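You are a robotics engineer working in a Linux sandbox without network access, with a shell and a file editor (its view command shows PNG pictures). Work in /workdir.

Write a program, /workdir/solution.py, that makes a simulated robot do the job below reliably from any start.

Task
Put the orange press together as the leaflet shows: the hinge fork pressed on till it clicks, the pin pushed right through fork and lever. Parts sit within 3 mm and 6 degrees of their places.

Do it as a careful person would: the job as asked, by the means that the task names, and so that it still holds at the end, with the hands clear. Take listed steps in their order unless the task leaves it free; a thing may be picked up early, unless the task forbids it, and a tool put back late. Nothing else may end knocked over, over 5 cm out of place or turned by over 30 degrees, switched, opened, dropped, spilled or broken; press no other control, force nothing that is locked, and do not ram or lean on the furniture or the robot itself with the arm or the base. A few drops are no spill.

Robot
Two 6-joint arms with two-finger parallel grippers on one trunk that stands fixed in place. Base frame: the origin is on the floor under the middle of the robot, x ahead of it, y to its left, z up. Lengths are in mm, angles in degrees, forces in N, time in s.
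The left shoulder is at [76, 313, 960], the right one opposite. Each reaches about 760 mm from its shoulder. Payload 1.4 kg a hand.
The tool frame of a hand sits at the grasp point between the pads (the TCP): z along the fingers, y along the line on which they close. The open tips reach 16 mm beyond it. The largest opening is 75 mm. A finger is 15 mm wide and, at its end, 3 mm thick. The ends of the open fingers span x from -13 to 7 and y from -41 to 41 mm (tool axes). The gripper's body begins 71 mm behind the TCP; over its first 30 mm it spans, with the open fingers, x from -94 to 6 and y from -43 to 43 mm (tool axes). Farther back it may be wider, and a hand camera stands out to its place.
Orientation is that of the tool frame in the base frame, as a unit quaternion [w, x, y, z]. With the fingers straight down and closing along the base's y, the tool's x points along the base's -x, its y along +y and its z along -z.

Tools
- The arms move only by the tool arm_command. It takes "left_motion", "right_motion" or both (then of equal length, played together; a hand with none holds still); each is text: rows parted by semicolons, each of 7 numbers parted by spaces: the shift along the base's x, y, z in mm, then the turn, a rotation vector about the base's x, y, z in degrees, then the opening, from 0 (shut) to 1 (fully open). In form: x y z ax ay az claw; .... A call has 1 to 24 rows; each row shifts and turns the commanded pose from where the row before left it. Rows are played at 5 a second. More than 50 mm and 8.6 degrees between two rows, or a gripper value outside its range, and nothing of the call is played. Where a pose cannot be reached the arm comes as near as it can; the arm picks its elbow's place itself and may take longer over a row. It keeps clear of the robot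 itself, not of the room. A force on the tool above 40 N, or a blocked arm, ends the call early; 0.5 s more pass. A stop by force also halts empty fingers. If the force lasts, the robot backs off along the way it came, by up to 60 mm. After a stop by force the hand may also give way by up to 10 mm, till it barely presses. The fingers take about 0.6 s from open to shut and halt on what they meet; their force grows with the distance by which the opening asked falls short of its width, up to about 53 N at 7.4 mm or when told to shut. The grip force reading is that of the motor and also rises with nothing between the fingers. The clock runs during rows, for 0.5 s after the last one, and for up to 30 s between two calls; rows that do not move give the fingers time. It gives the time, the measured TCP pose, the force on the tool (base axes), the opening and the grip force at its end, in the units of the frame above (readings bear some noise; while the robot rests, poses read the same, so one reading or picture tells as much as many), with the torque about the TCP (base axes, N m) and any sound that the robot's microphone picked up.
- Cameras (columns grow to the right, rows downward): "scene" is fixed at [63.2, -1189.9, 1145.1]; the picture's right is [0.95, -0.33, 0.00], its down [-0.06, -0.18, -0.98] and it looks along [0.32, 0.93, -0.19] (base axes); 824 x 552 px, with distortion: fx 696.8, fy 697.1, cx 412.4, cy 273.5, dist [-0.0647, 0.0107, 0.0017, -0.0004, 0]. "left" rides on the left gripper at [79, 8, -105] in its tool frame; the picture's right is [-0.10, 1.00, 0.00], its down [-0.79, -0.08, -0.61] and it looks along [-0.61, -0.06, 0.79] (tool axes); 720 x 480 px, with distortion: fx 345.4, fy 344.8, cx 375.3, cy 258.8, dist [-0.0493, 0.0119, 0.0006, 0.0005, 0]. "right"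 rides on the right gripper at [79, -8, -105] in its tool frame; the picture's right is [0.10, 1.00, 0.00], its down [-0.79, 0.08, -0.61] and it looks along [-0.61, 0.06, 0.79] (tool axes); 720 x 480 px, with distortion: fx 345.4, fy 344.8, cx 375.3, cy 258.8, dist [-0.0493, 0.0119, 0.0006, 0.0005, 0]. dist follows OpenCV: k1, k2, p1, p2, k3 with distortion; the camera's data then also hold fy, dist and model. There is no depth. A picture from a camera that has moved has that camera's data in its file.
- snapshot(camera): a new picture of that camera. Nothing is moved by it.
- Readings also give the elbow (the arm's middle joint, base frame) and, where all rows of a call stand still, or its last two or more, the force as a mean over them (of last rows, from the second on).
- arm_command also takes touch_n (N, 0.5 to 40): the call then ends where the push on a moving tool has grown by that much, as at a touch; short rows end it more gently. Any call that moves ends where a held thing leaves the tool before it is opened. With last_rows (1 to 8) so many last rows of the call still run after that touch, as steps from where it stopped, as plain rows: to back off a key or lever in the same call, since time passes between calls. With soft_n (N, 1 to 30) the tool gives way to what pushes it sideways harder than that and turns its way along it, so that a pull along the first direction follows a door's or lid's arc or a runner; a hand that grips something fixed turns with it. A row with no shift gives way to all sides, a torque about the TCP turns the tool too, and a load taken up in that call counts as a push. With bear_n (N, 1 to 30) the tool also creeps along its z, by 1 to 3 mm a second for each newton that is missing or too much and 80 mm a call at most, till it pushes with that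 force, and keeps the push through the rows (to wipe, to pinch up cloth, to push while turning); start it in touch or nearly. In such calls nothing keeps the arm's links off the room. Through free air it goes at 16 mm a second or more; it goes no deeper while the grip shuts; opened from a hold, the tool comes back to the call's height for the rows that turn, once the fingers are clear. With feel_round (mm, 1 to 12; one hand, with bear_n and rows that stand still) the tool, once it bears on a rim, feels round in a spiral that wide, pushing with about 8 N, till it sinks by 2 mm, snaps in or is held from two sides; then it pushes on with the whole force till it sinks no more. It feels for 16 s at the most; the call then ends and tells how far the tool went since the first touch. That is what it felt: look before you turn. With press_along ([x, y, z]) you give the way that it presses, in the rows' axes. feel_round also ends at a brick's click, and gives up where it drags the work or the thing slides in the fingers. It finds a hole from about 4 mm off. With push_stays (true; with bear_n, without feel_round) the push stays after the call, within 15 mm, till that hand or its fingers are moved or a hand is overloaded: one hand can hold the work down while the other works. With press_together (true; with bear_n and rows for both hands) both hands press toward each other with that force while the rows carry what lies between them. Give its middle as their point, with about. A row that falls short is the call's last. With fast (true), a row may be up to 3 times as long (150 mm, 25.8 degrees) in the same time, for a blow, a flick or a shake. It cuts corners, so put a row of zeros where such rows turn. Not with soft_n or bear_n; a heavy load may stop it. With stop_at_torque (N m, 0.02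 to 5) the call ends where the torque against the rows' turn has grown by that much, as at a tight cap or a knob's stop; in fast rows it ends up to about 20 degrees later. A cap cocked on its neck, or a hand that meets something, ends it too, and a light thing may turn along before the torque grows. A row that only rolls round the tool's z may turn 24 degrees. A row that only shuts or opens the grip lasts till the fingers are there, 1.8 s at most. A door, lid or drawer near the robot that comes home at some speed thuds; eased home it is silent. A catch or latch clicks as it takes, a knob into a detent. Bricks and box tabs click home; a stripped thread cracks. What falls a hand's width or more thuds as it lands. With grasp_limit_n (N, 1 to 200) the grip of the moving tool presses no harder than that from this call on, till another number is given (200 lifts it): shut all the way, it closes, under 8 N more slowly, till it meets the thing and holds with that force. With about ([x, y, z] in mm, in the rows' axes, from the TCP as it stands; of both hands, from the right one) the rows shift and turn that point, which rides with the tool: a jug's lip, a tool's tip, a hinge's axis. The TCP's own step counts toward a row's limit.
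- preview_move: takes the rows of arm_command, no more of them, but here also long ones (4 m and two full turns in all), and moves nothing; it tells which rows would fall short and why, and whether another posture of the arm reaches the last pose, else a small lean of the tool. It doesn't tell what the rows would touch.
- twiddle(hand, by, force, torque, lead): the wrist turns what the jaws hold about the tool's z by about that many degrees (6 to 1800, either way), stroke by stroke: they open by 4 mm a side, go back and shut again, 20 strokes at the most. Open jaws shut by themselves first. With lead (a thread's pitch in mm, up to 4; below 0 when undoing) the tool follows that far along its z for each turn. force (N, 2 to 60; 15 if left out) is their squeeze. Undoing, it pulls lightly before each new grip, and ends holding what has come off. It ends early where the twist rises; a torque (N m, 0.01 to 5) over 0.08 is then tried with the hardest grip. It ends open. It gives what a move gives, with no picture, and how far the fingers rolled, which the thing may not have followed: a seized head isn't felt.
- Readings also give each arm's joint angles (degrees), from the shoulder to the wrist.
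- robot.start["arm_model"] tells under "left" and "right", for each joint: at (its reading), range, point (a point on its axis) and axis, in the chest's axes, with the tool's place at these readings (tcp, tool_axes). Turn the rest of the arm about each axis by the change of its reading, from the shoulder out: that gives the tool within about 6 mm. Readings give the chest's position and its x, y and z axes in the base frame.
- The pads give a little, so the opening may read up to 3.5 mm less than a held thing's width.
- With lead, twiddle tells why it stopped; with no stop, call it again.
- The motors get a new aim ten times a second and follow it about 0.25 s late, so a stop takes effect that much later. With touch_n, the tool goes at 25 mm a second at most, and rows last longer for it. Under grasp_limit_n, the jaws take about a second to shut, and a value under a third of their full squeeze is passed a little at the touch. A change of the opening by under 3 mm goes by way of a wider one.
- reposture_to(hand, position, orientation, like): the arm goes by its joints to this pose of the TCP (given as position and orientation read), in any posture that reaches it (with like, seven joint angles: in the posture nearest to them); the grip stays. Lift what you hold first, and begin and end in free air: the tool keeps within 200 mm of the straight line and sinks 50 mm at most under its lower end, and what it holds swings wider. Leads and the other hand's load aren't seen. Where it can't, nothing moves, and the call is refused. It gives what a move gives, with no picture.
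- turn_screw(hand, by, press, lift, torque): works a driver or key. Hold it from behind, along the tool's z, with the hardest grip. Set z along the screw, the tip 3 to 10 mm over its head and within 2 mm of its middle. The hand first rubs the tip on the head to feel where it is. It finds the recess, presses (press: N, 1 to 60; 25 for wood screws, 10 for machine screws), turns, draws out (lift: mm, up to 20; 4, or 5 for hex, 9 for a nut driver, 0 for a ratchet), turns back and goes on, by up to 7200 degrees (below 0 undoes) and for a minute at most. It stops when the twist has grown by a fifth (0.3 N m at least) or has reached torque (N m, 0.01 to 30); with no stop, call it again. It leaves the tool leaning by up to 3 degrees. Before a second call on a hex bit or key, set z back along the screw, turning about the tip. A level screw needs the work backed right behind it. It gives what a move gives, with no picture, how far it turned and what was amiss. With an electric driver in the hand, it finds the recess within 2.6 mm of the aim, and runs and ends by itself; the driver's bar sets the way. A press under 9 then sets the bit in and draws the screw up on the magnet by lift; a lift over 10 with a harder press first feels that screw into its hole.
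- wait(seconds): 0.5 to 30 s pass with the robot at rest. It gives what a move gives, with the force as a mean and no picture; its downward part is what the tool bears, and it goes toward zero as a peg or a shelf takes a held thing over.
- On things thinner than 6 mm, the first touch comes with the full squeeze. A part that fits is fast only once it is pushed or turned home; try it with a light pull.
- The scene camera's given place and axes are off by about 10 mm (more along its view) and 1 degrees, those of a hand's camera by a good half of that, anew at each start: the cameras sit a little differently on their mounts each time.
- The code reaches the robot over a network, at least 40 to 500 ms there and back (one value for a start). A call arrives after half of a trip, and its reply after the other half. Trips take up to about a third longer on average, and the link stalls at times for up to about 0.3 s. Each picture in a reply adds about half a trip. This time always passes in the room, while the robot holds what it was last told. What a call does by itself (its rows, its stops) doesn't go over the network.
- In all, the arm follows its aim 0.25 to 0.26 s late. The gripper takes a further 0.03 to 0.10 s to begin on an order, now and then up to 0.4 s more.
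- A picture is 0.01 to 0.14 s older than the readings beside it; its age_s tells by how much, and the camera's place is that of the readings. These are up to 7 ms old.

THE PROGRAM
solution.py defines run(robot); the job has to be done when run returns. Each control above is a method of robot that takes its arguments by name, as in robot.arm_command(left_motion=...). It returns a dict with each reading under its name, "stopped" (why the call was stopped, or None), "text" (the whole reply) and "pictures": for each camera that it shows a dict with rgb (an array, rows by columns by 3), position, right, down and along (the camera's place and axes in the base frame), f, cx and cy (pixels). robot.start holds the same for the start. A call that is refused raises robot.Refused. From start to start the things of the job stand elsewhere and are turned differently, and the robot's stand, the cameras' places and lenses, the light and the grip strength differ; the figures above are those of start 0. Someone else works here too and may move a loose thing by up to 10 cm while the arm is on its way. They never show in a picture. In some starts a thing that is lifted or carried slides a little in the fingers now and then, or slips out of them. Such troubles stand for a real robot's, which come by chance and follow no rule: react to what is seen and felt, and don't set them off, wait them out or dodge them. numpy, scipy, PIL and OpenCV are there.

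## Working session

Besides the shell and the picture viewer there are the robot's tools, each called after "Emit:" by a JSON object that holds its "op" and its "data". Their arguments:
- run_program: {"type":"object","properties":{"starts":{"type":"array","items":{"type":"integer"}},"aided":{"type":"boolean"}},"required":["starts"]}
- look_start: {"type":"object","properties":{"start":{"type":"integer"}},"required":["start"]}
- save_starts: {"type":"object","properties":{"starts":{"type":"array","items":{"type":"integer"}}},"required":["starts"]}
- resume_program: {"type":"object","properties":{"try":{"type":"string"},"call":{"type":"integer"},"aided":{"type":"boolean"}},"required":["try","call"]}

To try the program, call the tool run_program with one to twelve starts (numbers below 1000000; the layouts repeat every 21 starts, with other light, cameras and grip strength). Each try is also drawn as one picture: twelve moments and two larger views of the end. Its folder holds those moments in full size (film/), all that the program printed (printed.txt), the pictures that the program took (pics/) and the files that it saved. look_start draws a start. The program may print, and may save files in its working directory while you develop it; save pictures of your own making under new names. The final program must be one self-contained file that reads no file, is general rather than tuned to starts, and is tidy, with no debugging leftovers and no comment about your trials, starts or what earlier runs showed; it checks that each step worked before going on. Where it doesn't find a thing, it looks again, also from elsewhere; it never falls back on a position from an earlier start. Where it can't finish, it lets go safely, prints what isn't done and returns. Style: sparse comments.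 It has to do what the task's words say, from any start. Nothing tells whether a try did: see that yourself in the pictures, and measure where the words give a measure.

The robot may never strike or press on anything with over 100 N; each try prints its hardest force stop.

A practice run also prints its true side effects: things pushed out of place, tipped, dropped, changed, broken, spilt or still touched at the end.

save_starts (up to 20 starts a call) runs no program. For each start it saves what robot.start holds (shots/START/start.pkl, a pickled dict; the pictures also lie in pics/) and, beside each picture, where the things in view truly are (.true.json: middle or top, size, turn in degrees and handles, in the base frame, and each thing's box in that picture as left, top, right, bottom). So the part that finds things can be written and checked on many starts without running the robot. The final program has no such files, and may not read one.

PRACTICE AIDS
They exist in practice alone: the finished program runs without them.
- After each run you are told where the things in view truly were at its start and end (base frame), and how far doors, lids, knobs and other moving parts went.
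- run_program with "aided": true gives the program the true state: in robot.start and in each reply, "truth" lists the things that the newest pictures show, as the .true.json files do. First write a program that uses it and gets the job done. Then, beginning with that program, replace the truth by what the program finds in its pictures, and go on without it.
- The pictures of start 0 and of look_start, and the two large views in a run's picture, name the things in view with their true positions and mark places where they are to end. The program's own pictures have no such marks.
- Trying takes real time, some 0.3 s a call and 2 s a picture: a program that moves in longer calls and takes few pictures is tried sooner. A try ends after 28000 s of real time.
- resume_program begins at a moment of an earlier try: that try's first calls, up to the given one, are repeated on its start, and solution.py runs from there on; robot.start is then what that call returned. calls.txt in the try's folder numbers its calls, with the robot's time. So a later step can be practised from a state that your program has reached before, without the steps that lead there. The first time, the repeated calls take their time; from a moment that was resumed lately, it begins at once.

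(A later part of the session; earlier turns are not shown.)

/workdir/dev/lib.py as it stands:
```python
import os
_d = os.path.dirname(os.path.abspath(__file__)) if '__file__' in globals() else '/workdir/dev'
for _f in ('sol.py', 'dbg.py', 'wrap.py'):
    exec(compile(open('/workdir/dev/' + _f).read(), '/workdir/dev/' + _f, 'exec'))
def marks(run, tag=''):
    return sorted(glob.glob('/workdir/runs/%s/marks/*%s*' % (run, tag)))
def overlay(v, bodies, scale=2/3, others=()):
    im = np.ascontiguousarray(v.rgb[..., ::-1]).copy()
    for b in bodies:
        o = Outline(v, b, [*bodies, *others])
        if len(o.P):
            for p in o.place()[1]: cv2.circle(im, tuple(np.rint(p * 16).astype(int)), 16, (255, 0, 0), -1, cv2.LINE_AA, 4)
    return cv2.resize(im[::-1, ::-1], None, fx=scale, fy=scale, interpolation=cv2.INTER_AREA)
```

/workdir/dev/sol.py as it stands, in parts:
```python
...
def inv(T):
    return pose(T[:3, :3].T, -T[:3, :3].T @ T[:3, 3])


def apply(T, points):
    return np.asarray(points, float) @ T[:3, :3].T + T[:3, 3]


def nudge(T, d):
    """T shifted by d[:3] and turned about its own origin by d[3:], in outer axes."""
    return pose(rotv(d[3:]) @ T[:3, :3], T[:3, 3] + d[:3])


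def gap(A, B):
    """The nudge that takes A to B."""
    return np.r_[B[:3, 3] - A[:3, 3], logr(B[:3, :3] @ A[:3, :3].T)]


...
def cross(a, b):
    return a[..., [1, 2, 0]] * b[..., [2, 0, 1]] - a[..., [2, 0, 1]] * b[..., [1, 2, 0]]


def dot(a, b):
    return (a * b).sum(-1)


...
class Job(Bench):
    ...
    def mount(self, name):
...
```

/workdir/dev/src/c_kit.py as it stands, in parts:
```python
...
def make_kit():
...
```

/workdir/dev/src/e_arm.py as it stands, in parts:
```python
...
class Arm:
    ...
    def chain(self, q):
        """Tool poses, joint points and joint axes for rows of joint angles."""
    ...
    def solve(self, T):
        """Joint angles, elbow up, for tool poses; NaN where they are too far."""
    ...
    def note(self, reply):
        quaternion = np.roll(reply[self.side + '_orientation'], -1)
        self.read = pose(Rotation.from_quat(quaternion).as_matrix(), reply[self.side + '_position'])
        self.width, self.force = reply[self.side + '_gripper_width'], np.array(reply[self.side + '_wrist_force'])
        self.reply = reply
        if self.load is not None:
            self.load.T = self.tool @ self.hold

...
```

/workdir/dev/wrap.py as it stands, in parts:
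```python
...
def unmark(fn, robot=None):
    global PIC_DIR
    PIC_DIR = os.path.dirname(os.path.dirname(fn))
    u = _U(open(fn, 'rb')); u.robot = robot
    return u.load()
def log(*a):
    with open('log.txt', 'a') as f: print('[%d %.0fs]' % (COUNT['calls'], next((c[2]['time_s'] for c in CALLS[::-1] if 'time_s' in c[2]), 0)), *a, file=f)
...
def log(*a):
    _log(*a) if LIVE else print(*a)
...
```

View /tmp/a.png

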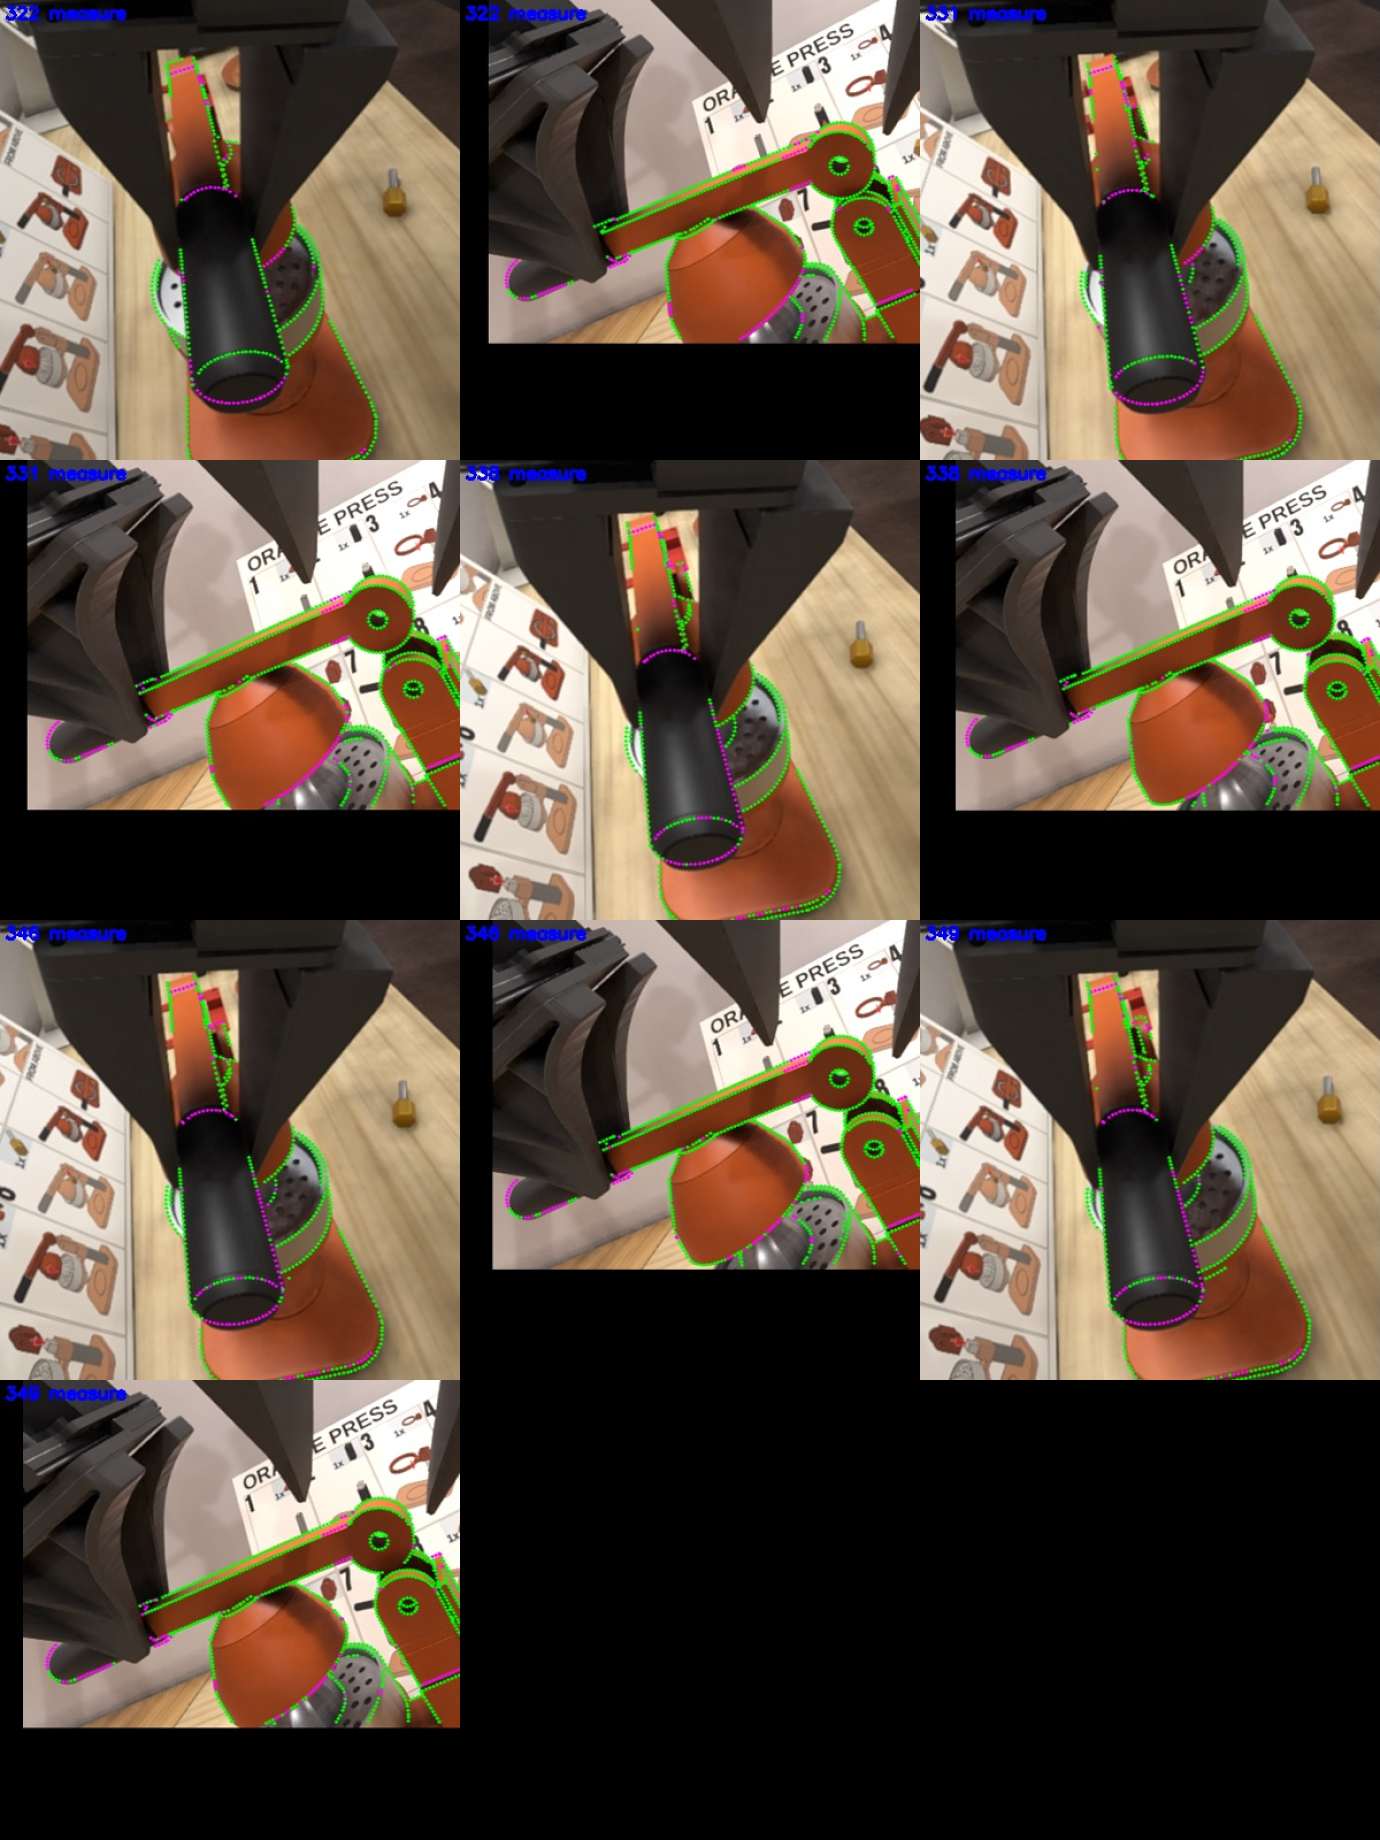

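```bash
cd /workdir/dev; ls ../runs/016_start8/shots | tail -50 | tr '\n' ' '; python - <<'E'
import cv2,glob,numpy as np
t=[]
for n in (425,428,433,485,488,491,518,556,559,576,580,581):
    f=sorted(glob.glob('/workdir/runs/016_start8/shots/%d_*'%n))
    if not f: print('none',n); continue
    im=cv2.imread(f[-1]); t.append(im[:,-400:])
while len(t)%4: t.append(t[0]*0)
cv2.imwrite('/tmp/a.png',cv2.resize(np.vstack([np.hstack(t[i:i+4]) for i in range(0,len(t),4)]),None,fx=.9,fy=.9))
E
```

```text
364_measure.jpg 372_measure.jpg 375_measure.jpg 384_measure.jpg 392_measure.jpg 396_measure.jpg 399_measure.jpg 408_measure.jpg 414_measure.jpg 422_measure.jpg 425_measure.jpg 428_measure.jpg 433_measure.jpg 437_respot.jpg 443_respot.jpg 447_respot.jpg 451_respot.jpg 454_feel.jpg 456_feel.jpg 460_measure.jpg 469_measure.jpg 474_measure.jpg 482_measure.jpg 485_measure.jpg 488_measure.jpg 491_measure.jpg 497_measure.jpg 501_measure.jpg 509_measure.jpg 512_measure.jpg 515_measure.jpg 518_measure.jpg 520_measure.jpg 522_measure.jpg 524_measure.jpg 527_measure.jpg 529_measure.jpg 531_measure.jpg 533_measure.jpg 536_measure.jpg 545_measure.jpg 553_measure.jpg 556_measure.jpg 559_measure.jpg 568_measure.jpg 573_measure.jpg 576_measure.jpg 579_measure.jpg 580_feel.jpg 591_press.jpg none 581
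```

View /tmp/a.png

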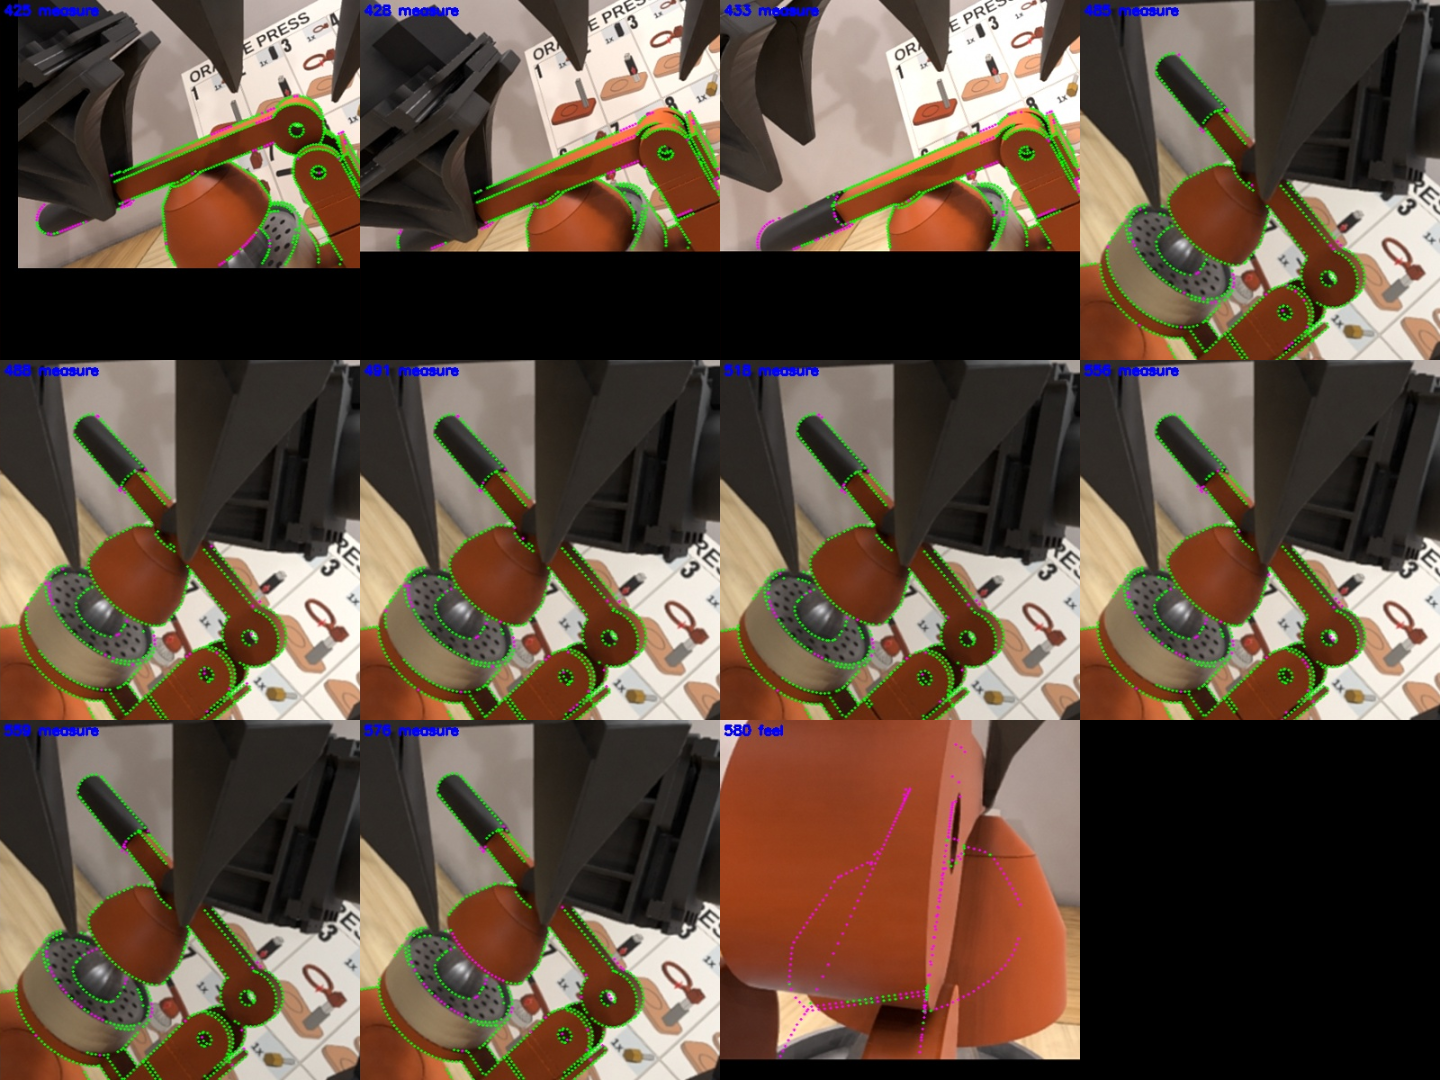

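```bash
cd /workdir/dev; cat > /tmp/t.py <<'E'
exec(open('/workdir/dev/lib.py').read())
C=pickle.load(open('/workdir/runs/016_start7/calls.pkl','rb'))
for i in range(329,len(C)):
    k,kw,r=C[i]
    if k=='arm_command':
        m=kw.get('left_motion','')
        print(i+1,len(m.split(';')),r['time_s'],np.array(r['left_position']),np.array(r['left_wrist_force']),np.array(r['left_joint angles']),r['stopped'], r['text'][:0])
print(C[334][2]['text'][:900])
job=unmark(marks('016_start7','end')[0])
a=job.arms[0]
print(np.degrees(a.solve(a.command)[0]),np.degrees(a.q))
E
python /tmp/t.py; grep -n "respot" ../runs/016_start2/log.txt | sed -n 3,8p; grep "leg ring" ../runs/016_start2/log.txt | head -3; python - <<'E'
import cv2,glob,numpy as np
t=[cv2.resize(cv2.imread(f),(700,470)) for f in ['/workdir/runs/016_start7/film/'+sorted(__import__('os').listdir('/workdir/runs/016_start7/film'))[-1]]]
f=sorted(glob.glob('/workdir/runs/016_start2/shots/*respot*'))
print(f[2:8])
t+=[cv2.resize(cv2.imread(x),(470,470)) for x in f[5:7]]
cv2.imwrite('/tmp/a.png',np.hstack(t))
E
```

```text
331 4 552.8 [527.9 178.  804. ] [1.4 0.1 0.1] [ 3.9 59.4  0.  61.1 51.8 60.4 12.3] None 
332 7 554.8 [523.8 189.7 830.6] [-0.1  0.5 -3. ] [ 3.  57.2  0.  58.6 58.1 61.5 10.3] None 
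334 24 562.6 [543.6  83.2 962.6] [-2.1  1.3 -3.1] [ 23.8  39.9   0.   57.3  64.2 103.1 106.4] None 
335 3 563.8 [546.7  82.  950.2] [-0.6  1.2 -0.2] [ 23.8  39.2   0.   61.6  59.4 103.1 106.5] None 
336 3 565.0 [547.3  81.9 949.4] [-4.6  1.8 -2.5] [ 24.   39.4   0.   61.5  59.6 103.7 107.4] None 
337 24 571.1 [555.1 187.4 880. ] [-7.5 -0.2 -4.1] [ 1.  64.5  0.  35.9 71.7 56.2 18.1] None 
338 4 572.5 [554.9 192.1 870.3] [ 0.5 -1.  -2.4] [ 0.2 67.8  0.  32.3 73.8 53.9 13. ] None 
time_s: 563.8
left_position: [546.7, 82.0, 950.2]
left_orientation: [0.174, -0.662, 0.722, -0.107]
left_wrist_force: [-0.6, 1.2, -0.2]
left_mean force: [0.95, -0.53, 0.72]
left_ft_torque: [-0.01, 0.04, -0.33]
left_gripper_width: 23.2
left_grip_force: 53.1
left_joint angles: [23.8, 39.2, 0.0, 61.6, 59.4, 103.1, 106.5]
left_elbow: [231.2, 226.2, 1166.4]
right_position: [301.0, -424.3, 983.4]
right_orientation: [0.085, -0.003, 0.996, 0.004]
right_wrist_force: [0.6, 0.3, 1.1]
right_mean force: [0.76, -0.1, 0.28]
right_ft_torque: [-0.05, -0.02, -0.02]
right_gripper_width: 49.7
right_grip_force: 0.1
right_joint angles: [-26.1, 0.4, 0.0, 102.4, 68.6, 85.3, -26.1]
right_elbow: [78.5, -307.6, 1224.1]
left joints allow a turn about the tool's z of: [60.0, 0.0]
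chest position: [0.0, 0.1, 960.0]
chest axes: [[1.0, 0.0, 0.0], [0.0, 1.0, 0.0], [0.0, 0.0, 1.0]]
[ 0.2 67.8 32.2 73.9 53.9 13. ] [ 0.2 67.8 32.2 73.9 53.9 13. ]
63:[138 273s] respot ring 0.11 [18.9  2.1 -1.2  0.2  0.1 -0.4]
68:[143 295s] respot ring 0.98 [-0.8  2.7 -2.4 -0.3  0.1 -0.5]
70:[148 300s] respot ring 0.05 [-48.4   1.4  -0.2   0.6  -0.1   0.2]
75:[153 325s] respot ring 0.98 [ 0.2  1.3 -0.3 -0.2 -0.1 -0.5]
77:[158 331s] respot ring 0.05 [-48.5   1.6  -0.2   0.6  -0.1   0.3]
82:[163 358s] respot ring 0.98 [ 0.   2.4 -1.5 -0.3  0.  -0.4]
[134 257s] leg ring right hops 2 cost 7.4 grasp [-1.  0. 23.] [-0. -1. -0.] [ 0.  0. -1.] 0.0 0.0
[141 284s] leg ring right hops 1 cost 4.6 grasp [ 2.4  0.  22.5] [-0. -1. -0.] [-0.6  0.  -0.8] 0.0 0.0
[151 316s] leg ring right hops 1 cost 4.6 grasp [ 2.4  0.  22.5] [-0. -1. -0.] [-0.6  0.  -0.8] 0.0 0.0
['/workdir/runs/016_start2/shots/138_respot.jpg', '/workdir/runs/016_start2/shots/143_respot.jpg', '/workdir/runs/016_start2/shots/148_respot.jpg', '/workdir/runs/016_start2/shots/153_respot.jpg', '/workdir/runs/016_start2/shots/158_respot.jpg', '/workdir/runs/016_start2/shots/163_respot.jpg']
```

View /tmp/a.png

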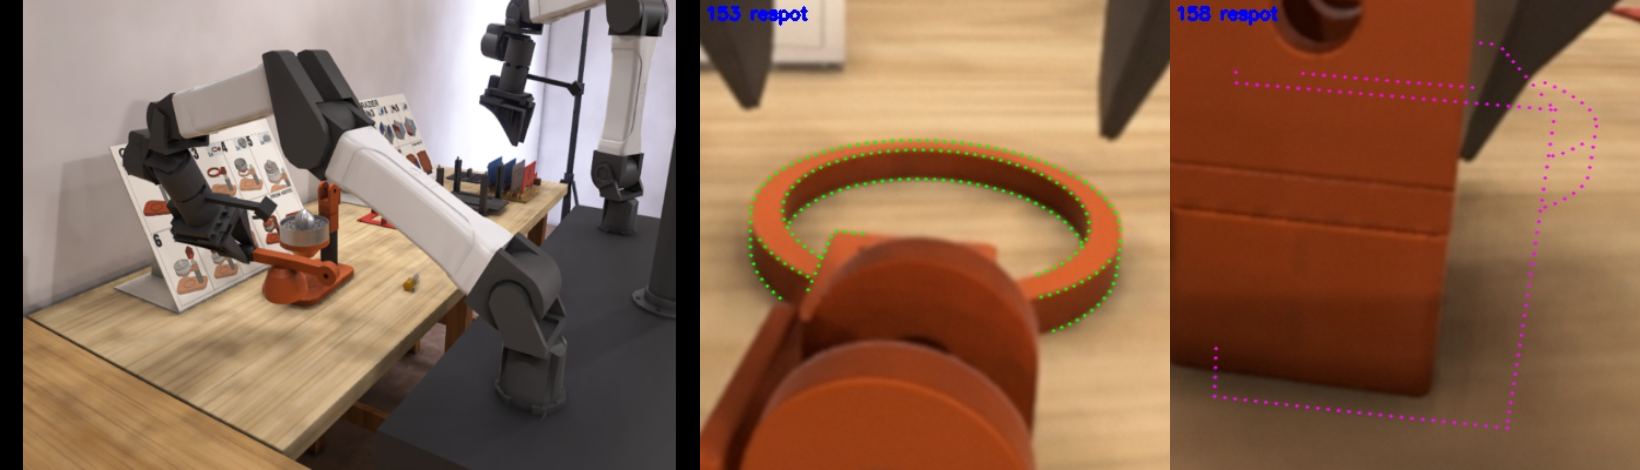

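```bash
cd /workdir/dev; cat > /tmp/t.py <<'E'
exec(open('/workdir/dev/lib.py').read())
import re
def track(run):
    C=pickle.load(open('/workdir/runs/%s/calls.pkl'%run,'rb'))
    job=unmark(marks(run,'survey')[0])[0]
    S=pickle.load(open('/workdir/dev/shots/0/start.pkl','rb')) if 0 else None
    L=open('/workdir/runs/%s/log.txt'%run).read().splitlines()
    legs=[(int(l.split()[0][1:]),l.split()[3]) for l in L if ' leg ' in l]
    out=[]
    for arm in job.arms:
        s=arm.side; cmd=None
        for i,(k,kw,r) in enumerate(C):
            if k!='arm_command': continue
            arm.load=None; arm.note(r)
            m=kw.get(s+'_motion')
            if cmd is None:
                if m is None: cmd=arm.read.copy()
                else:
                    st=pickle.load(open('/workdir/shots/%s/start.pkl'%run.split('start')[1],'rb')); arm.note(st); cmd=arm.read.copy(); arm.note(r)
            if m is None: continue
            rows=np.array([[float(x) for x in w.split()] for w in m.split(';')])
            prev=arm.solve(cmd)[0]
            for w in rows: cmd=nudge(cmd,np.r_[w[:3],np.radians(w[3:6])])
            if r['stopped']: cmd=arm.read.copy(); continue
            name=[n for c,n in legs if c<=i]; held=name[-1] if name and rows[-1,6]==0 else None
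            out.append((i+1,s,held,arm.solve(cmd)[0],arm.q,prev,len(rows),not rows[-1,:6].any(),cmd.copy(),arm.read.copy(),arm))
    return out
if __name__=='__main__':
  for run in ('016_start7','016_start8'):
    for i,s,held,qc,q,prev,n,rest,cmd,read,arm in track(run):
        if rest and np.abs(qc-prev).max()>.15 and (held or i%6==0): print(i,s,held,n,np.degrees(qc-q),gap(cmd,read)[:3],np.degrees(q[:3]).round())
E
cp /tmp/t.py sag.py; ls /workdir/shots | head -3; python /tmp/t.py
```

```text
0
1
10
6 left None 20 [ 0.1  1.3 -2.3  1.  -0.2  0.2] [-1.9  2.4  0.5] [25. 52. 42.]
18 left None 12 [-0.2  0.3 -0.5  0.5 -0.5 -0.2] [-0.3 -0.2 -0.4] [ 7. 17. 99.]
102 left None 18 [ 0.  -0.8  0.9 -0.3  0.2  0.2] [2.7 1.1 0.2] [-28.   2. 102.]
138 left None 16 [-0.2  0.5 -1.   0.7 -0.1 -0.1] [-2.  -1.4 -0.6] [18. 31. 75.]
191 left funnel 13 [ 0.2  0.6 -2.5  1.1  0.2  0.3] [-3.6  3.1 -7.3] [26. 54. 45.]
216 left None 8 [ 0.   0.5 -2.   1.1  0.   0. ] [-1.8  1.2 -5.1] [26. 53. 45.]
232 left strainer 7 [ 0.2 -0.5 -0.6  0.2  0.1  0.2] [-4.8  1.8 -6.2] [  8.  26. 117.]
234 left strainer 20 [ 0.2  0.7 -1.5  0.1 -0.   0.1] [-4.1  4.2 -3.3] [26. 45. 65.]
334 left lever 24 [-0.2 -0.1 -1.6 -3.   1.2  2.6] [-19.8   2.3 -17.3] [24. 40. 57.]
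24 right None 12 [-0.2 -0.1 -0.1  0.   0.  -0.3] [-0.8  1.1 -0.6] [ 25.  -1. 105.]
36 right None 23 [ 0.1  0.1 -0.   0.2 -0.  -0.1] [ 1.3 -0.2  1. ] [49. 42. 73.]
60 right None 10 [-0.1  0.4 -0.4  0.6 -0.3 -0.3] [ 0.3 -0.1  0.2] [ -1.   8. 130.]
71 right sleeve 7 [-0.2 -0.2 -0.5  0.5 -0.2 -0.3] [-2.1  0.4 -2.8] [  1.   5. 137.]
73 right sleeve 24 [-0.1 -0.2  0.7 -0.8 -0.1  0.2] [-0.7 -0.2  0.5] [30. 39. 65.]
90 right sleeve 23 [-0.2  0.4  0.3 -0.6 -0.5 -0.1] [0.3 1.2 5.1] [30. 47. 84.]
114 right ring 6 [-0.3  0.1 -0.6 -0.1 -0.3 -0.1] [-3.3  1.6 -1.7] [ 4. 58. 58.]
136 right ring 19 [-0.5 -0.  -0.  -1.4 -0.4  0. ] [-6.4  0.6 -3. ] [29. 41. 67.]
275 right fork 7 [-0.4 -0.1 -1.1  0.6  0.1 -0.2] [-5.3  3.5 -4.1] [-12.  12. 135.]
318 right None 8 [-0.2 -0.2  0.8 -0.4 -0.  -0.2] [-0.2  1.8  2.3] [28. 51. 41.]
6 left None 20 [ 0.   0.3 -0.6  0.4  0.2 -0.1] [-0.1 -0.   0. ] [43. 44. 42.]
168 left None 10 [ 0.2  0.3 -0.8  0.5  0.3  0.2] [-1.7 -1.2 -1.5] [-49.  21. 102.]
174 left None 24 [ 0.2  1.3 -2.3  1.4 -0.2  0.4] [-3.   2.3  0.2] [-12.  53.  56.]
185 left funnel 18 [-0.2 -0.4 -0.3 -0.5 -0.1 -0. ] [-3.9  0.5 -4.4] [31. 50. 49.]
222 left None 8 [ 0.   0.4 -1.2  0.9 -0.1  0.1] [-0.2  0.4 -2.3] [30. 49. 49.]
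233 left strainer 7 [ 0.1 -0.5 -0.6  0.6  0.1  0.2] [-3.3  0.8 -4.7] [ 10.  15. 128.]
235 left strainer 21 [-0.1 -0.2 -0.1 -0.4 -0.5 -0.4] [-1.3  1.5 -3. ] [33. 44. 62.]
314 left lever 7 [-0.2 -1.3 -0.7 -0.2  0.   0. ] [ -7.6   2.1 -10.1] [ 24.  30. 100.]
316 left lever 24 [ 0.  -0.2 -1.2  0.1  0.1 -0. ] [-3.   1.6 -7.9] [30. 43. 51.]
426 left lever 10 [-0.   1.  -1.6  0.8  0.1 -0.1] [-2.5  0.7  0.8] [31. 42. 62.]
588 left None 10 [ 0.2  0.5 -1.   0.1  0.   0.1] [-2.1  3.2 -2.8] [ 41.  -0. 101.]
594 left None 19 [ 0.3  0.3 -0.7  0.2  0.5  0.6] [-1.6  2.6 -1.4] [ 44.  11. 108.]
600 left None 12 [  4.2   3.8  -4.6   9.5 -10.2   2.1] [55.9 57.3 19.8] [18. 63. 35.]
24 right None 18 [ 0.  -0.2  0.4 -0.8 -0.1  0. ] [-1.2 -1.2  0.9] [ 25.  -1. 105.]
36 right None 19 [ 0.2 -0.1 -0.1 -0.1  0.1  0.2] [ 0.3 -1.4 -1.6] [ 49.   3. 126.]
65 right sleeve 18 [-0.   0.2 -0.1 -0.3  0.2 -0.1] [-1.5  0.3  0.9] [34. 28. 80.]
86 right sleeve 23 [-0.2  0.9  0.5 -1.1 -0.   0. ] [0.2 1.9 8.1] [34. 38. 97.]
108 right None 11 [-0.2 -0.6  0.6 -0.5 -0.1 -0.1] [-0.   1.1 -1. ] [ 9. 34. 81.]
122 right ring 18 [-0.1  0.3 -0.7 -0.2 -0.9  0.1] [-3.1 -2.1 -2.6] [18. 44. 63.]
154 right ring 11 [-0.2  0.3  0.4 -1.   0.1 -0.1] [-1.8  1.7  4.4] [18. 48. 71.]
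276 right fork 7 [-0.6  0.3 -0.1 -1.3  0.1 -0.9] [-4.3  2.1  0.5] [ 14.   7. 141.]
279 right fork 15 [-0.1 -0.2 -0.6  0.  -0.6 -0.6] [-2.5 -1.5 -5.4] [21. 43. 61.]
453 right lever 7 [-0.3 -1.   0.2 -0.5 -1.4  0.1] [  0.1  -1.2 -10.4] [27. 47. 52.]
583 right lever 10 [-0.1 -2.3  1.6 -2.9 -1.4 -0.3] [ -2.3  -3.9 -18.5] [27. 46. 53.]
```

```bash
cd /workdir/dev; for s in 5 7 8; do echo == $s; sed '/leg lever/,$d' ../runs/016_start$s/log.txt | grep -E "leg|poised|entered|home [0-9-]|seat\? .* [0-9]\.[0-9]$" | sed 's/  */ /g; s/^\[[0-9]* [0-9]*s\] //; s/grasp.*//; s/poised/P/; s/entered/E/' | awk '{printf "%s%s", ($1=="leg"?"\n":" | "), $0}' | cut -c1-700; done
```

```text
== 5

leg sleeve right hops 1 cost 2.6  | P 0.5 3.1 [-2.7 -0. 0. ] 1.0 | P 0.4 4.3 [ 0.6 -0.6 0. ] 1.1 | P 0.1 2.8 [ 0.5 -1. 0. ] 0.4 | E 0 -1.3 [-0.1 -0.9 0. ] 0.7 [ 0.4 -0.2 1.9] | E 4 -12.2 [ 0.9 -0.4 0. ] 0.3 [ 0.9 -0.4 0.4] | home 0.7 [ 1.7 -0. 0. ] 2.1 | seat? sleeve 0.0 [ 0.1 -0. 0. ] 0.3
leg ring right hops 2 cost 7.8 
leg ring right hops 1 cost 2.3  | P 0.3 2.9 [ 0.2 -0.3 0. ] 0.3 | E 0 -6.8 [ 0. -0.2 0. ] 0.3 [ 0.2 0.1 -0.6] | home 1.1 [0.8 0.1 0. ] 0.2 | seat? ring 1.4 [-0.1 0.1 0. ] 1.1 | seat? funnel -57.8 [-102.1 -359. 6.7] 1.2
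leg funnel left hops 1 cost 0.9  | P 0.2 3.0 [-0.8 0.3 -0. ] 0.3 | P 0.6 2.9 [-0.9 0.4 -0. ] 0.5 | P 0.5 2.8 [-0.9 0.5 -0. ] 0.5 | E 0 -5.9 [-1.2 -0.4 0. ] 0.7 [-1.2 -0.6 -1.2] | home 0.7 [ 0.4 -0.9 0. ] 0.2 | seat? funnel 0.4 [ 0.4 -0.8 0. ] 0.4 | seat? strainer -100.4 [ 148.5 -300. 0. ] 0.4
leg strainer left hops 1 cost 1.8  | P 0.5 3.4 [0.3 0.2 0. ] 0.1 | E 0 -5.6 [-0.1 0.6 0. ] 0.1 [ 3.6 -2.6 -0.3] | home 0.3 [-1. 1.6 0. ] 0.5 | seat? strainer -0.2 [-0.5 2.1 0. ] 1.6
leg fork right hops 1 cost 2.7  | P 0.5 4.4 [ 0.6 -1.1 0. ] 0.3 | P 0.7 2.5 [ 1.1 -1. 0. ] 0.3 | P 0.5 3.4 [-0.2 0.2 0. ] 0.4 | E 0 -6.9 [-0.1 0.3 0. ] 0.7 [ 0. 0.3 -0.6] | home 1.2 [ 1.3 -0.2 0. ] 1.1 | home -0.4 [0.1 0.4 0. ] 0.6 | seat? fork -0.4 [-0.2 0.4 0. ] 0.9
== 7

leg sleeve right hops 1 cost 3.7 
leg sleeve right hops 1 cost 3.2 
leg sleeve right hops 1 cost 3.8  | P 0.6 3.1 [ 0.3 -0.4 0. ] 0.2 | E 0 -5.7 [ 0.6 -0.5 0. ] 0.1 [0.7 0.1 0.2] | home 1.4 [-0. 0.5 0. ] 3.6 | seat? sleeve 0.4 [0.6 0.7 0. ] 1.5
leg ring right hops 2 cost 7.7  | seat? ring -88.4 [ 20. 190.6 0. ] 1.0
leg ring right hops 1 cost 2.7  | P 0.7 2.1 [ 1.7 -1.4 0. ] 0.6 | P 0.8 2.1 [0.3 2. 0. ] 0.3 | P 0.6 3.1 [-0.5 0.8 0. ] 0.1 | E 0 -1.9 [-0.6 0.5 0. ] 0.5 [-3.9 -3.4 0.8] | E 4 -14.6 [ 0.1 -0. 0. ] 0.3 [ 1.4 0.6 -1.3] | home 1.5 [ 0.7 -0. 0. ] 0.7 | seat? ring 2.0 [0.4 0.4 0. ] 1.3 | seat? funnel -58.1 [ -52.7 -300.7 6.6] 1.3
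leg funnel left hops 1 cost 0.5  | P 0.6 2.7 [-0.8 -0.7 0. ] 0.1 | P 0.6 1.4 [ 0. -0.6 0. ] 0.2 | E 0 -7.9 [ 0.1 -0.7 0. ] 0.1 [ 0.4 -0.5 -1.5] | home 0.5 [ 0.9 -0.4 0. ] 0.4 | seat? funnel 0.4 [ 0.7 -0.2 0. ] 0.5 | seat? strainer -100.9 [ 101.6 -289.3 0. ] 0.1
leg strainer left hops 1 cost 1.4  | P 0.5 1.9 [-0.9 -0. 0. ] 0.3 | P 0.4 3.0 [-0.5 0.9 0. ] 0.2 | P 0.4 2.4 [-0.2 0. 0. ] 0.1 | E 0 -7.7 [ 0.8 -0.5 0. ] 0.1 [-0.3 0.3 -1.7] | home 0.6 [-1.3 1.4 0. ] 0.2 | seat? strainer 0.8 [0.1 2.2 0. ] 1.8
leg fork right hops 1 cost 4.0  | P 0.3 2.9 [ 1. -1.6 0. ] 0.3 | P 1.0 2.7 [0.3 1.9 0. ] 0.4 | P 0.5 2.7 [1. 0.5 0. ] 0.2 | E 0 -1.0 [1.3 0.2 0. ] 0.2 [-0.7 -0.6 1. ] | E 4 -1.6 [1.8 0.1 0. ] 0.5 [-0.5 0. 2.8] | E 7 -17.6 [1.8 0.6 0. ] 0.3 [ 4.1 2.2 -1.5] | home 0.7 [1.9 0.8 0. ] 0.3 | home 0.2 [1.8 1.1 0. ] 1.0 | seat? fork -0.2 [0.5 0.6 0. ] 1.1
== 8

leg sleeve right hops 1 cost 2.2  | P 0.6 2.7 [ 1.2 0. -0. ] 0.6 | P 0.3 2.4 [ 0.9 -0.2 -0. ] 0.1 | P 0.4 2.9 [ 1.3 -0.1 -0. ] 0.3 | E 0 -5.8 [ 0.3 -0.3 -0. ] 0.2 [ 1.3 -0.4 -0.2] | home 3.1 [ 0.1 -0.1 -0. ] 0.6 | home 0.3 [-0.9 -0.2 -0. ] 0.4 | seat? sleeve 0.5 [-0.4 -0.8 -0. ] 0.9
leg ring right hops 1 cost 3.6 
leg ring right hops 1 cost 2.7  | P 0.7 4.0 [-1.1 -0.1 -0. ] 0.7 | P 1.2 1.3 [-1. -0.6 -0. ] 0.5 | P 1.2 0.1 [ 0.6 0.5 -0. ] 0.3 | E 0 -7.8 [ 1.1 -0.8 -0. ] 0.9 [ 2.1 0.1 -1.1] | home 1.0 [ 0.8 0.3 -0. ] 0.5 | seat? ring 1.1 [ 0.4 0.2 -0. ] 1.1 | seat? funnel -55.4 [ 236.8 -526.4 8.6] 1.0
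leg funnel left hops 1 cost 0.2  | seat? funnel -57.7 [ -61.6 -350.2 6.9] 1.9
leg funnel left hops 1 cost 0.2  | P 2.5 -2.1 [ 1.8 0. -0. ] 0.7 | P 1.3 0.3 [-0.4 -0.7 0. ] 0.2 | P 0.6 4.8 [-1.1 -1. 0. ] 0.1 | E 0 -11.4 [-1.1 -1.4 0. ] 0.1 [ 0.5 -0.4 -0.2] | home 0.2 [-0.7 -0.5 0. ] 0.7 | seat? funnel 0.4 [-0.6 -0.4 0. ] 0.7 | seat? strainer -102.9 [ 144.6 -283.4 0. ] 0.2
leg strainer left hops 1 cost 1.4  | P 0.4 2.4 [ 0.2 1.1 -0. ] 0.1 | P 0.5 2.1 [-0.2 0.9 -0. ] 0.1 | P 0.5 2.9 [-0.2 -0.2 -0. ] 0.0 | E 0 -6.2 [ 0.3 -0.5 -0. ] 0.1 [ 0.8 0.2 -1.2] | home 1.1 [-0.9 -0.1 -0. ] 0.5 | seat? strainer 0.7 [-0.6 -0. -0. ] 1.3
leg fork right hops 1 cost 3.1  | P 2.3 7.3 [-0.5 0.3 -0. ] 0.4 | E 0 -11.8 [ 0.2 0.7 -0. ] 0.2 [ 1.8 0.8 -0.7] | home 0.7 [ 0.2 0.9 -0. ] 1.1 | seat? fork 0.5 [-0.2 0.5 -0. ] 0.9
```

```bash
cd /workdir/dev; ls ../shots/3 ../shots/3/pics; python -c "
import json,glob
for f in glob.glob('/workdir/shots/3/pics/*scene*.true.json'): print(json.dumps(json.load(open(f)))[:2200])"; cat partfit2.py | head -60
```

```text
../shots/3:
pics
start.pkl

../shots/3/pics:
000_left.json
000_left.png
000_left.true.json
000_right.json
000_right.png
000_right.true.json
000_scene.json
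000_scene.png
000_scene.true.json
{"time_s": 0.0, "things": [{"name": "column sleeve", "centre": [259.0, -310.0, 777.0], "size": [27.0, 27.0, 74.0], "yaw": -25.0, "tilt": 0, "foot_top_z": [740.0, 814.0], "box": [598, 264, 623, 311]}, {"name": "ring bracket", "centre": [516.0, -273.0, 757.0], "size": [142.0, 95.0, 34.0], "yaw": 62.0, "tilt": 0, "foot_top_z": [740.0, 774.0], "box": [426, 279, 496, 303]}, {"name": "juice funnel", "centre": [511.0, 321.0, 771.0], "size": [92.0, 94.0, 62.0], "yaw": 84.0, "tilt": 0, "foot_top_z": [740.0, 802.0], "box": [233, 363, 328, 444]}, {"name": "cone strainer", "centre": [303.0, 331.0, 765.0], "size": [85.0, 86.0, 50.0], "yaw": 103.0, "tilt": 0, "foot_top_z": [740.0, 790.0], "box": [424, 435, 519, 513]}, {"name": "press lever", "centre": [362.0, 117.0, 774.0], "size": [216.0, 70.0, 69.0], "yaw": -177.0, "tilt": 0, "foot_top_z": [740.0, 809.0], "box": [394, 324, 572, 403]}, {"name": "hinge pin", "centre": [299.0, -136.0, 749.0], "size": [21.0, 58.0, 18.0], "yaw": -93.0, "tilt": 0, "foot_top_z": [740.0, 758.0], "box": [548, 323, 588, 339]}, {"name": "hinge fork", "centre": [336.0, -272.0, 768.0], "size": [36.0, 30.0, 55.0], "yaw": -142.0, "tilt": 0, "foot_top_z": [740.0, 795.0], "box": [547, 274, 576, 311]}, {"name": "orange press base", "centre": [465.0, -48.0, 812.0], "size": [185.0, 125.0, 145.0], "yaw": -90.0, "tilt": 0, "foot_top_z": [740.0, 885.0], "box": [387, 232, 492, 359]}, {"name": "clay griddle", "centre": [340.0, -530.0, 755.0], "size": [166.0, 163.0, 30.0], "yaw": -70.0, "tilt": 0, "foot_top_z": [740.0, 770.0], "box": [541, 252, 624, 284]}, {"name": "orange press leaflet", "centre": [694.0, 75.0, 873.0], "size": [420.0, 193.0, 265.0], "yaw": -90.0, "tilt": 0, "foot_top_z": [740.0, 1005.0], "box": [108, 144, 388, 407]}, {"name":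 "pot frame", "centre": [525.0, -510.0, 750.0], "size": [156.0, 156.0, 21.0], "yaw": -90.0, "tilt": 0, "foot_top_z": [740.0, 761.0], "box": [445, 250, 537, 279]}]}
exec(open('/workdir/dev/shapefit.py').read())
RUN={1:pickle.load(open('/workdir/runs/005_start1/log.pkl','rb')),3:pickle.load(open('/workdir/runs/007_start3/log.pkl','rb'))}
_,FT=pickle.load(open('/tmp/fing2.pkl','rb'))
TRUE={1:dict(sleeve=(254,-203,14),ring=(468,-287,-135),funnel=(622,306,6),strainer=(316,342,-29),lever=(388,176,162),pin=(279,-75,5),fork=(265,-349,167),base=(465,-48,-90)),
 3:dict(sleeve=(259,-310,-25),ring=(516,-273,62),funnel=(511,321,84),strainer=(303,331,103),lever=(315,97,178),pin=(299,-136,-93),fork=(336,-272,-142),base=(465,-48,-90))}
MK={n:globals()['m_'+n] for n in TRUE[1]}
def mkview(st,l):
    p=l['pic']; nom=inv(l['T'])@picT(p); cam=inv(FT[2+2*st+(l['cam']=='right')])@nom
    v=View(p,l['T']@cam,white=np.array([1,.92,.85]),hand=Body(fing(l['cam'],75.),inv(cam))); v.cam=cam
    return v
def truepose(st,n,s=None):
    s=s or MK[n](); x,y,a=TRUE[st][n]
    return pose(rot(Z,a),[x,y,740])@shift(-s.middle[0],-s.middle[1],0)
def grab(v,b):
    T0=b.T.copy(); best=None; s=b.shape
    for sc in (0,-.05,.05):
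      for ro in (0,-4,4):
        c=apply(T0,s.middle); ray=c-v.T[:3,3]
        b.T=shift(c+sc*ray)@pose(rot(unit(ray),ro))@shift(-c)@T0
        o=Outline(v,b,step=6)
        if len(o.P)<20: continue
        d,score=slide([o],44)
        c=apply(inv(v.T),apply(b.T,s.middle))
        if best is None or score>best[0]: best=score,shift(v.T[:3,:2]@(d*c[2]/v.f))@b.T
    if best is None: b.T=T0; return 0
    b.T=best[1]
    (o,),_=fit([v],[b],[b],[Tie(b,15,4,T=T0)],reaches=(10,8,5,5,3))
    v.__dict__.pop('ridges'); v.__dict__.pop('masks',0)
    return o.support()
def items_for(n):
    out=[]; s=MK[n]()
    for st in RUN:
      for i,l in enumerate(RUN[st]):
        if l['name']!=n or (st==1 and i in (8,29,42,18,11)): continue
        v=mkview(st,l); b=Body(s,truepose(st,n)); T0=b.T.copy()
        sup=grab(v,b)
        if sup>.5: out.append(dict(view=v,make=lambda P:MK[n](**P),T0=T0,mm=15,deg=4,body=b,i=(st,i)))
        else: print('skip',st,i,sup)
    return out
if __name__=='__main__':
    SIG=dict(base={'*':3,'x1':1,'x0':1,'h':0,'cb':.3,'ci':.5,'ch':.5,'bev':1},sleeve={'*':1,'h':0,'bev':0},ring={'*':1,'ro':0,'b2':0,'bev':.4},
      lever={'*':3,'er':1,'hr':.5,'w':.5,'gb':.5,'d':0,'h2':0,'h3':1},strainer={'*':2,'h':0,'bev':0,'r':.3},funnel={'*':2,'h':0,'ro':0})
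    for n in sys.argv[1:]:
        print(n); it=items_for(n)
        P=shapefit(it,defaults(MK[n]),SIG[n]); s=MK[n](**P); print('size',np.ptp(s.V,axis=0))
        pickle.dump((P,[(x['i'],x['body'].T,x['view'].T,x['view'].cam) for x in it]),open(f'/tmp/fit_{n}.pkl','wb'))
        sheet([draw(x['view'],[x['o']],size=380,text=str(x['i'])) for x in it],4,f'/tmp/{n}.png')
```

```bash
cd /workdir/dev; cat > /tmp/t.py <<'E'
import sys; sys.argv=['x']
exec(open('/workdir/dev/sag.py').read().split("if __name__")[0])
kit=make_kit()
rows=[]
for run in ('016_start7','016_start8','016_start5','016_start2'):
    F=pickle.load(open('/workdir/runs/%s/fits.pkl'%run,'rb'))
    C=pickle.load(open('/workdir/runs/%s/calls.pkl'%run,'rb'))
    L=open('/workdir/runs/%s/log.txt'%run).read().splitlines()
    contact=[int(l.split()[0][1:]) for l in L if 'entered' in l or 'home' in l or 'set down' in l]
    feels=[(c,o[0]) for c,t,o in F if t=='feel' and o[0]['support']>.45]
    for i,s,held,qc,q,prev,n,rest,cmd,read,arm in track(run):
        if not rest or not np.isfinite(qc).all() or any(0<=c-i<3 or 0<=i-c<2 for c in contact) or np.degrees(q[2])<50: continue
        if run=='016_start8' and i>483: continue
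        if held:
            f=[o for c,o in feels if o['name']==held and abs(c-i)<60]
            if not f: continue
            o=min([(abs(c-i),k,o) for k,(c,o) in enumerate(feels) if o['name']==held])[2]
            hold=arm.mount@inv(o['cam'])@o['T']
        else: hold=np.eye(4)
        T,P,A=arm.chain(q)
        com=apply(T[0]@hold,{'lever':(-85,0,40),'ring':(-35,0,10)}.get(held,kit[held].shape.middle if held else np.zeros(3)))
        lev=dot(A[0],cross(com-P[0],-Z))/1000
        rows.append((held,np.degrees(q-qc),lev,C[i-1][2][s+'_wrist_force'][2],np.degrees(qc-prev)))
for n in [None,*kit]:
    R=[r for r in rows if r[0]==n]
    if not R: continue
    E=np.array([r[1] for r in R]);Lv=np.array([r[2] for r in R])
    print(n,len(R),'fz %.2f'%np.mean([r[3] for r in R]),'deg per m',(E*Lv).sum(0)/((Lv*Lv).sum(0)+1e-6),'rms lever',np.sqrt((Lv**2).mean(0))*1000,'res',(E-Lv*(E*Lv).sum(0)/((Lv*Lv).sum(0)+1e-6)).std(0).round(2).tolist())
R=[r for r in rows if r[0] is None]
E=np.array([r[1] for r in R]);D=np.array([r[4] for r in R])
for j in range(6): print(j,[ '%.2f+-%.2f'%(E[m,j].mean(),E[m,j].std()) for m in (D[:,j]>5,(D[:,j]>.6)&(D[:,j]<5),(D[:,j]<-.6)&(D[:,j]>-5),D[:,j]<-5)])
E
python /tmp/t.py
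```

```text
None 533 fz 0.04 deg per m [ 0.  -0.2  0.1  1.6  0.7  4.8] rms lever [  0.  450.1 300.7  95.5  46.4   7.6] res [0.21, 0.42, 0.63, 0.56, 0.24, 0.29]
sleeve 64 fz 1.06 deg per m [ 0.  -0.2 -0.8  4.7 -0.5 -9.1] rms lever [  0.  501.2 368.3 127.1  35.1   1.1] res [0.13, 0.38, 0.45, 0.61, 0.22, 0.2]
ring 50 fz -0.88 deg per m [0.  0.3 1.  6.7 7.3 4.2] rms lever [  0.  503.9 320.9  90.2  84.5  14.8] res [0.16, 0.32, 0.51, 0.46, 0.26, 0.18]
funnel 21 fz -0.81 deg per m [ 0.   0.   4.5 -1.8  0.1  4.8] rms lever [  0.  533.7 324.9  79.   27.   20.3] res [0.1, 0.32, 0.62, 0.5, 0.19, 0.12]
strainer 32 fz -0.30 deg per m [ 0.  -0.2  2.6  1.1 -0.8 -8.9] rms lever [  0.  513.8 337.7  99.9  29.5   0.9] res [0.13, 0.28, 0.39, 0.37, 0.16, 0.18]
fork 36 fz -0.49 deg per m [ 0.   0.8 -0.2  8.4  3.9 33.9] rms lever [  0.  479.3 306.4  69.6  36.7   2. ] res [0.16, 0.37, 0.87, 0.66, 0.21, 0.26]
lever 66 fz -1.90 deg per m [ 0.   1.3  3.8 11.3 14.3 36.9] rms lever [  0.  510.5 332.5  87.7  53.1  12.9] res [0.14, 0.5, 1.2, 0.94, 0.71, 0.5]
0 ['-0.06+-0.19', '-0.07+-0.17', '0.19+-0.23', '0.14+-0.23']
1 ['-0.45+-0.32', '-0.34+-0.32', '0.17+-0.31', '0.24+-0.37']
2 ['-0.03+-0.40', '-0.23+-0.59', '0.10+-0.71', '0.56+-0.70']
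3 ['-0.11+-0.55', '-0.20+-0.52', '0.69+-0.62', '0.09+-0.47']
4 ['-0.20+-0.16', '-0.19+-0.19', '0.15+-0.18', '0.21+-0.19']
5 ['-0.17+-0.24', '-0.10+-0.17', '0.21+-0.22', '0.17+-0.23']
```

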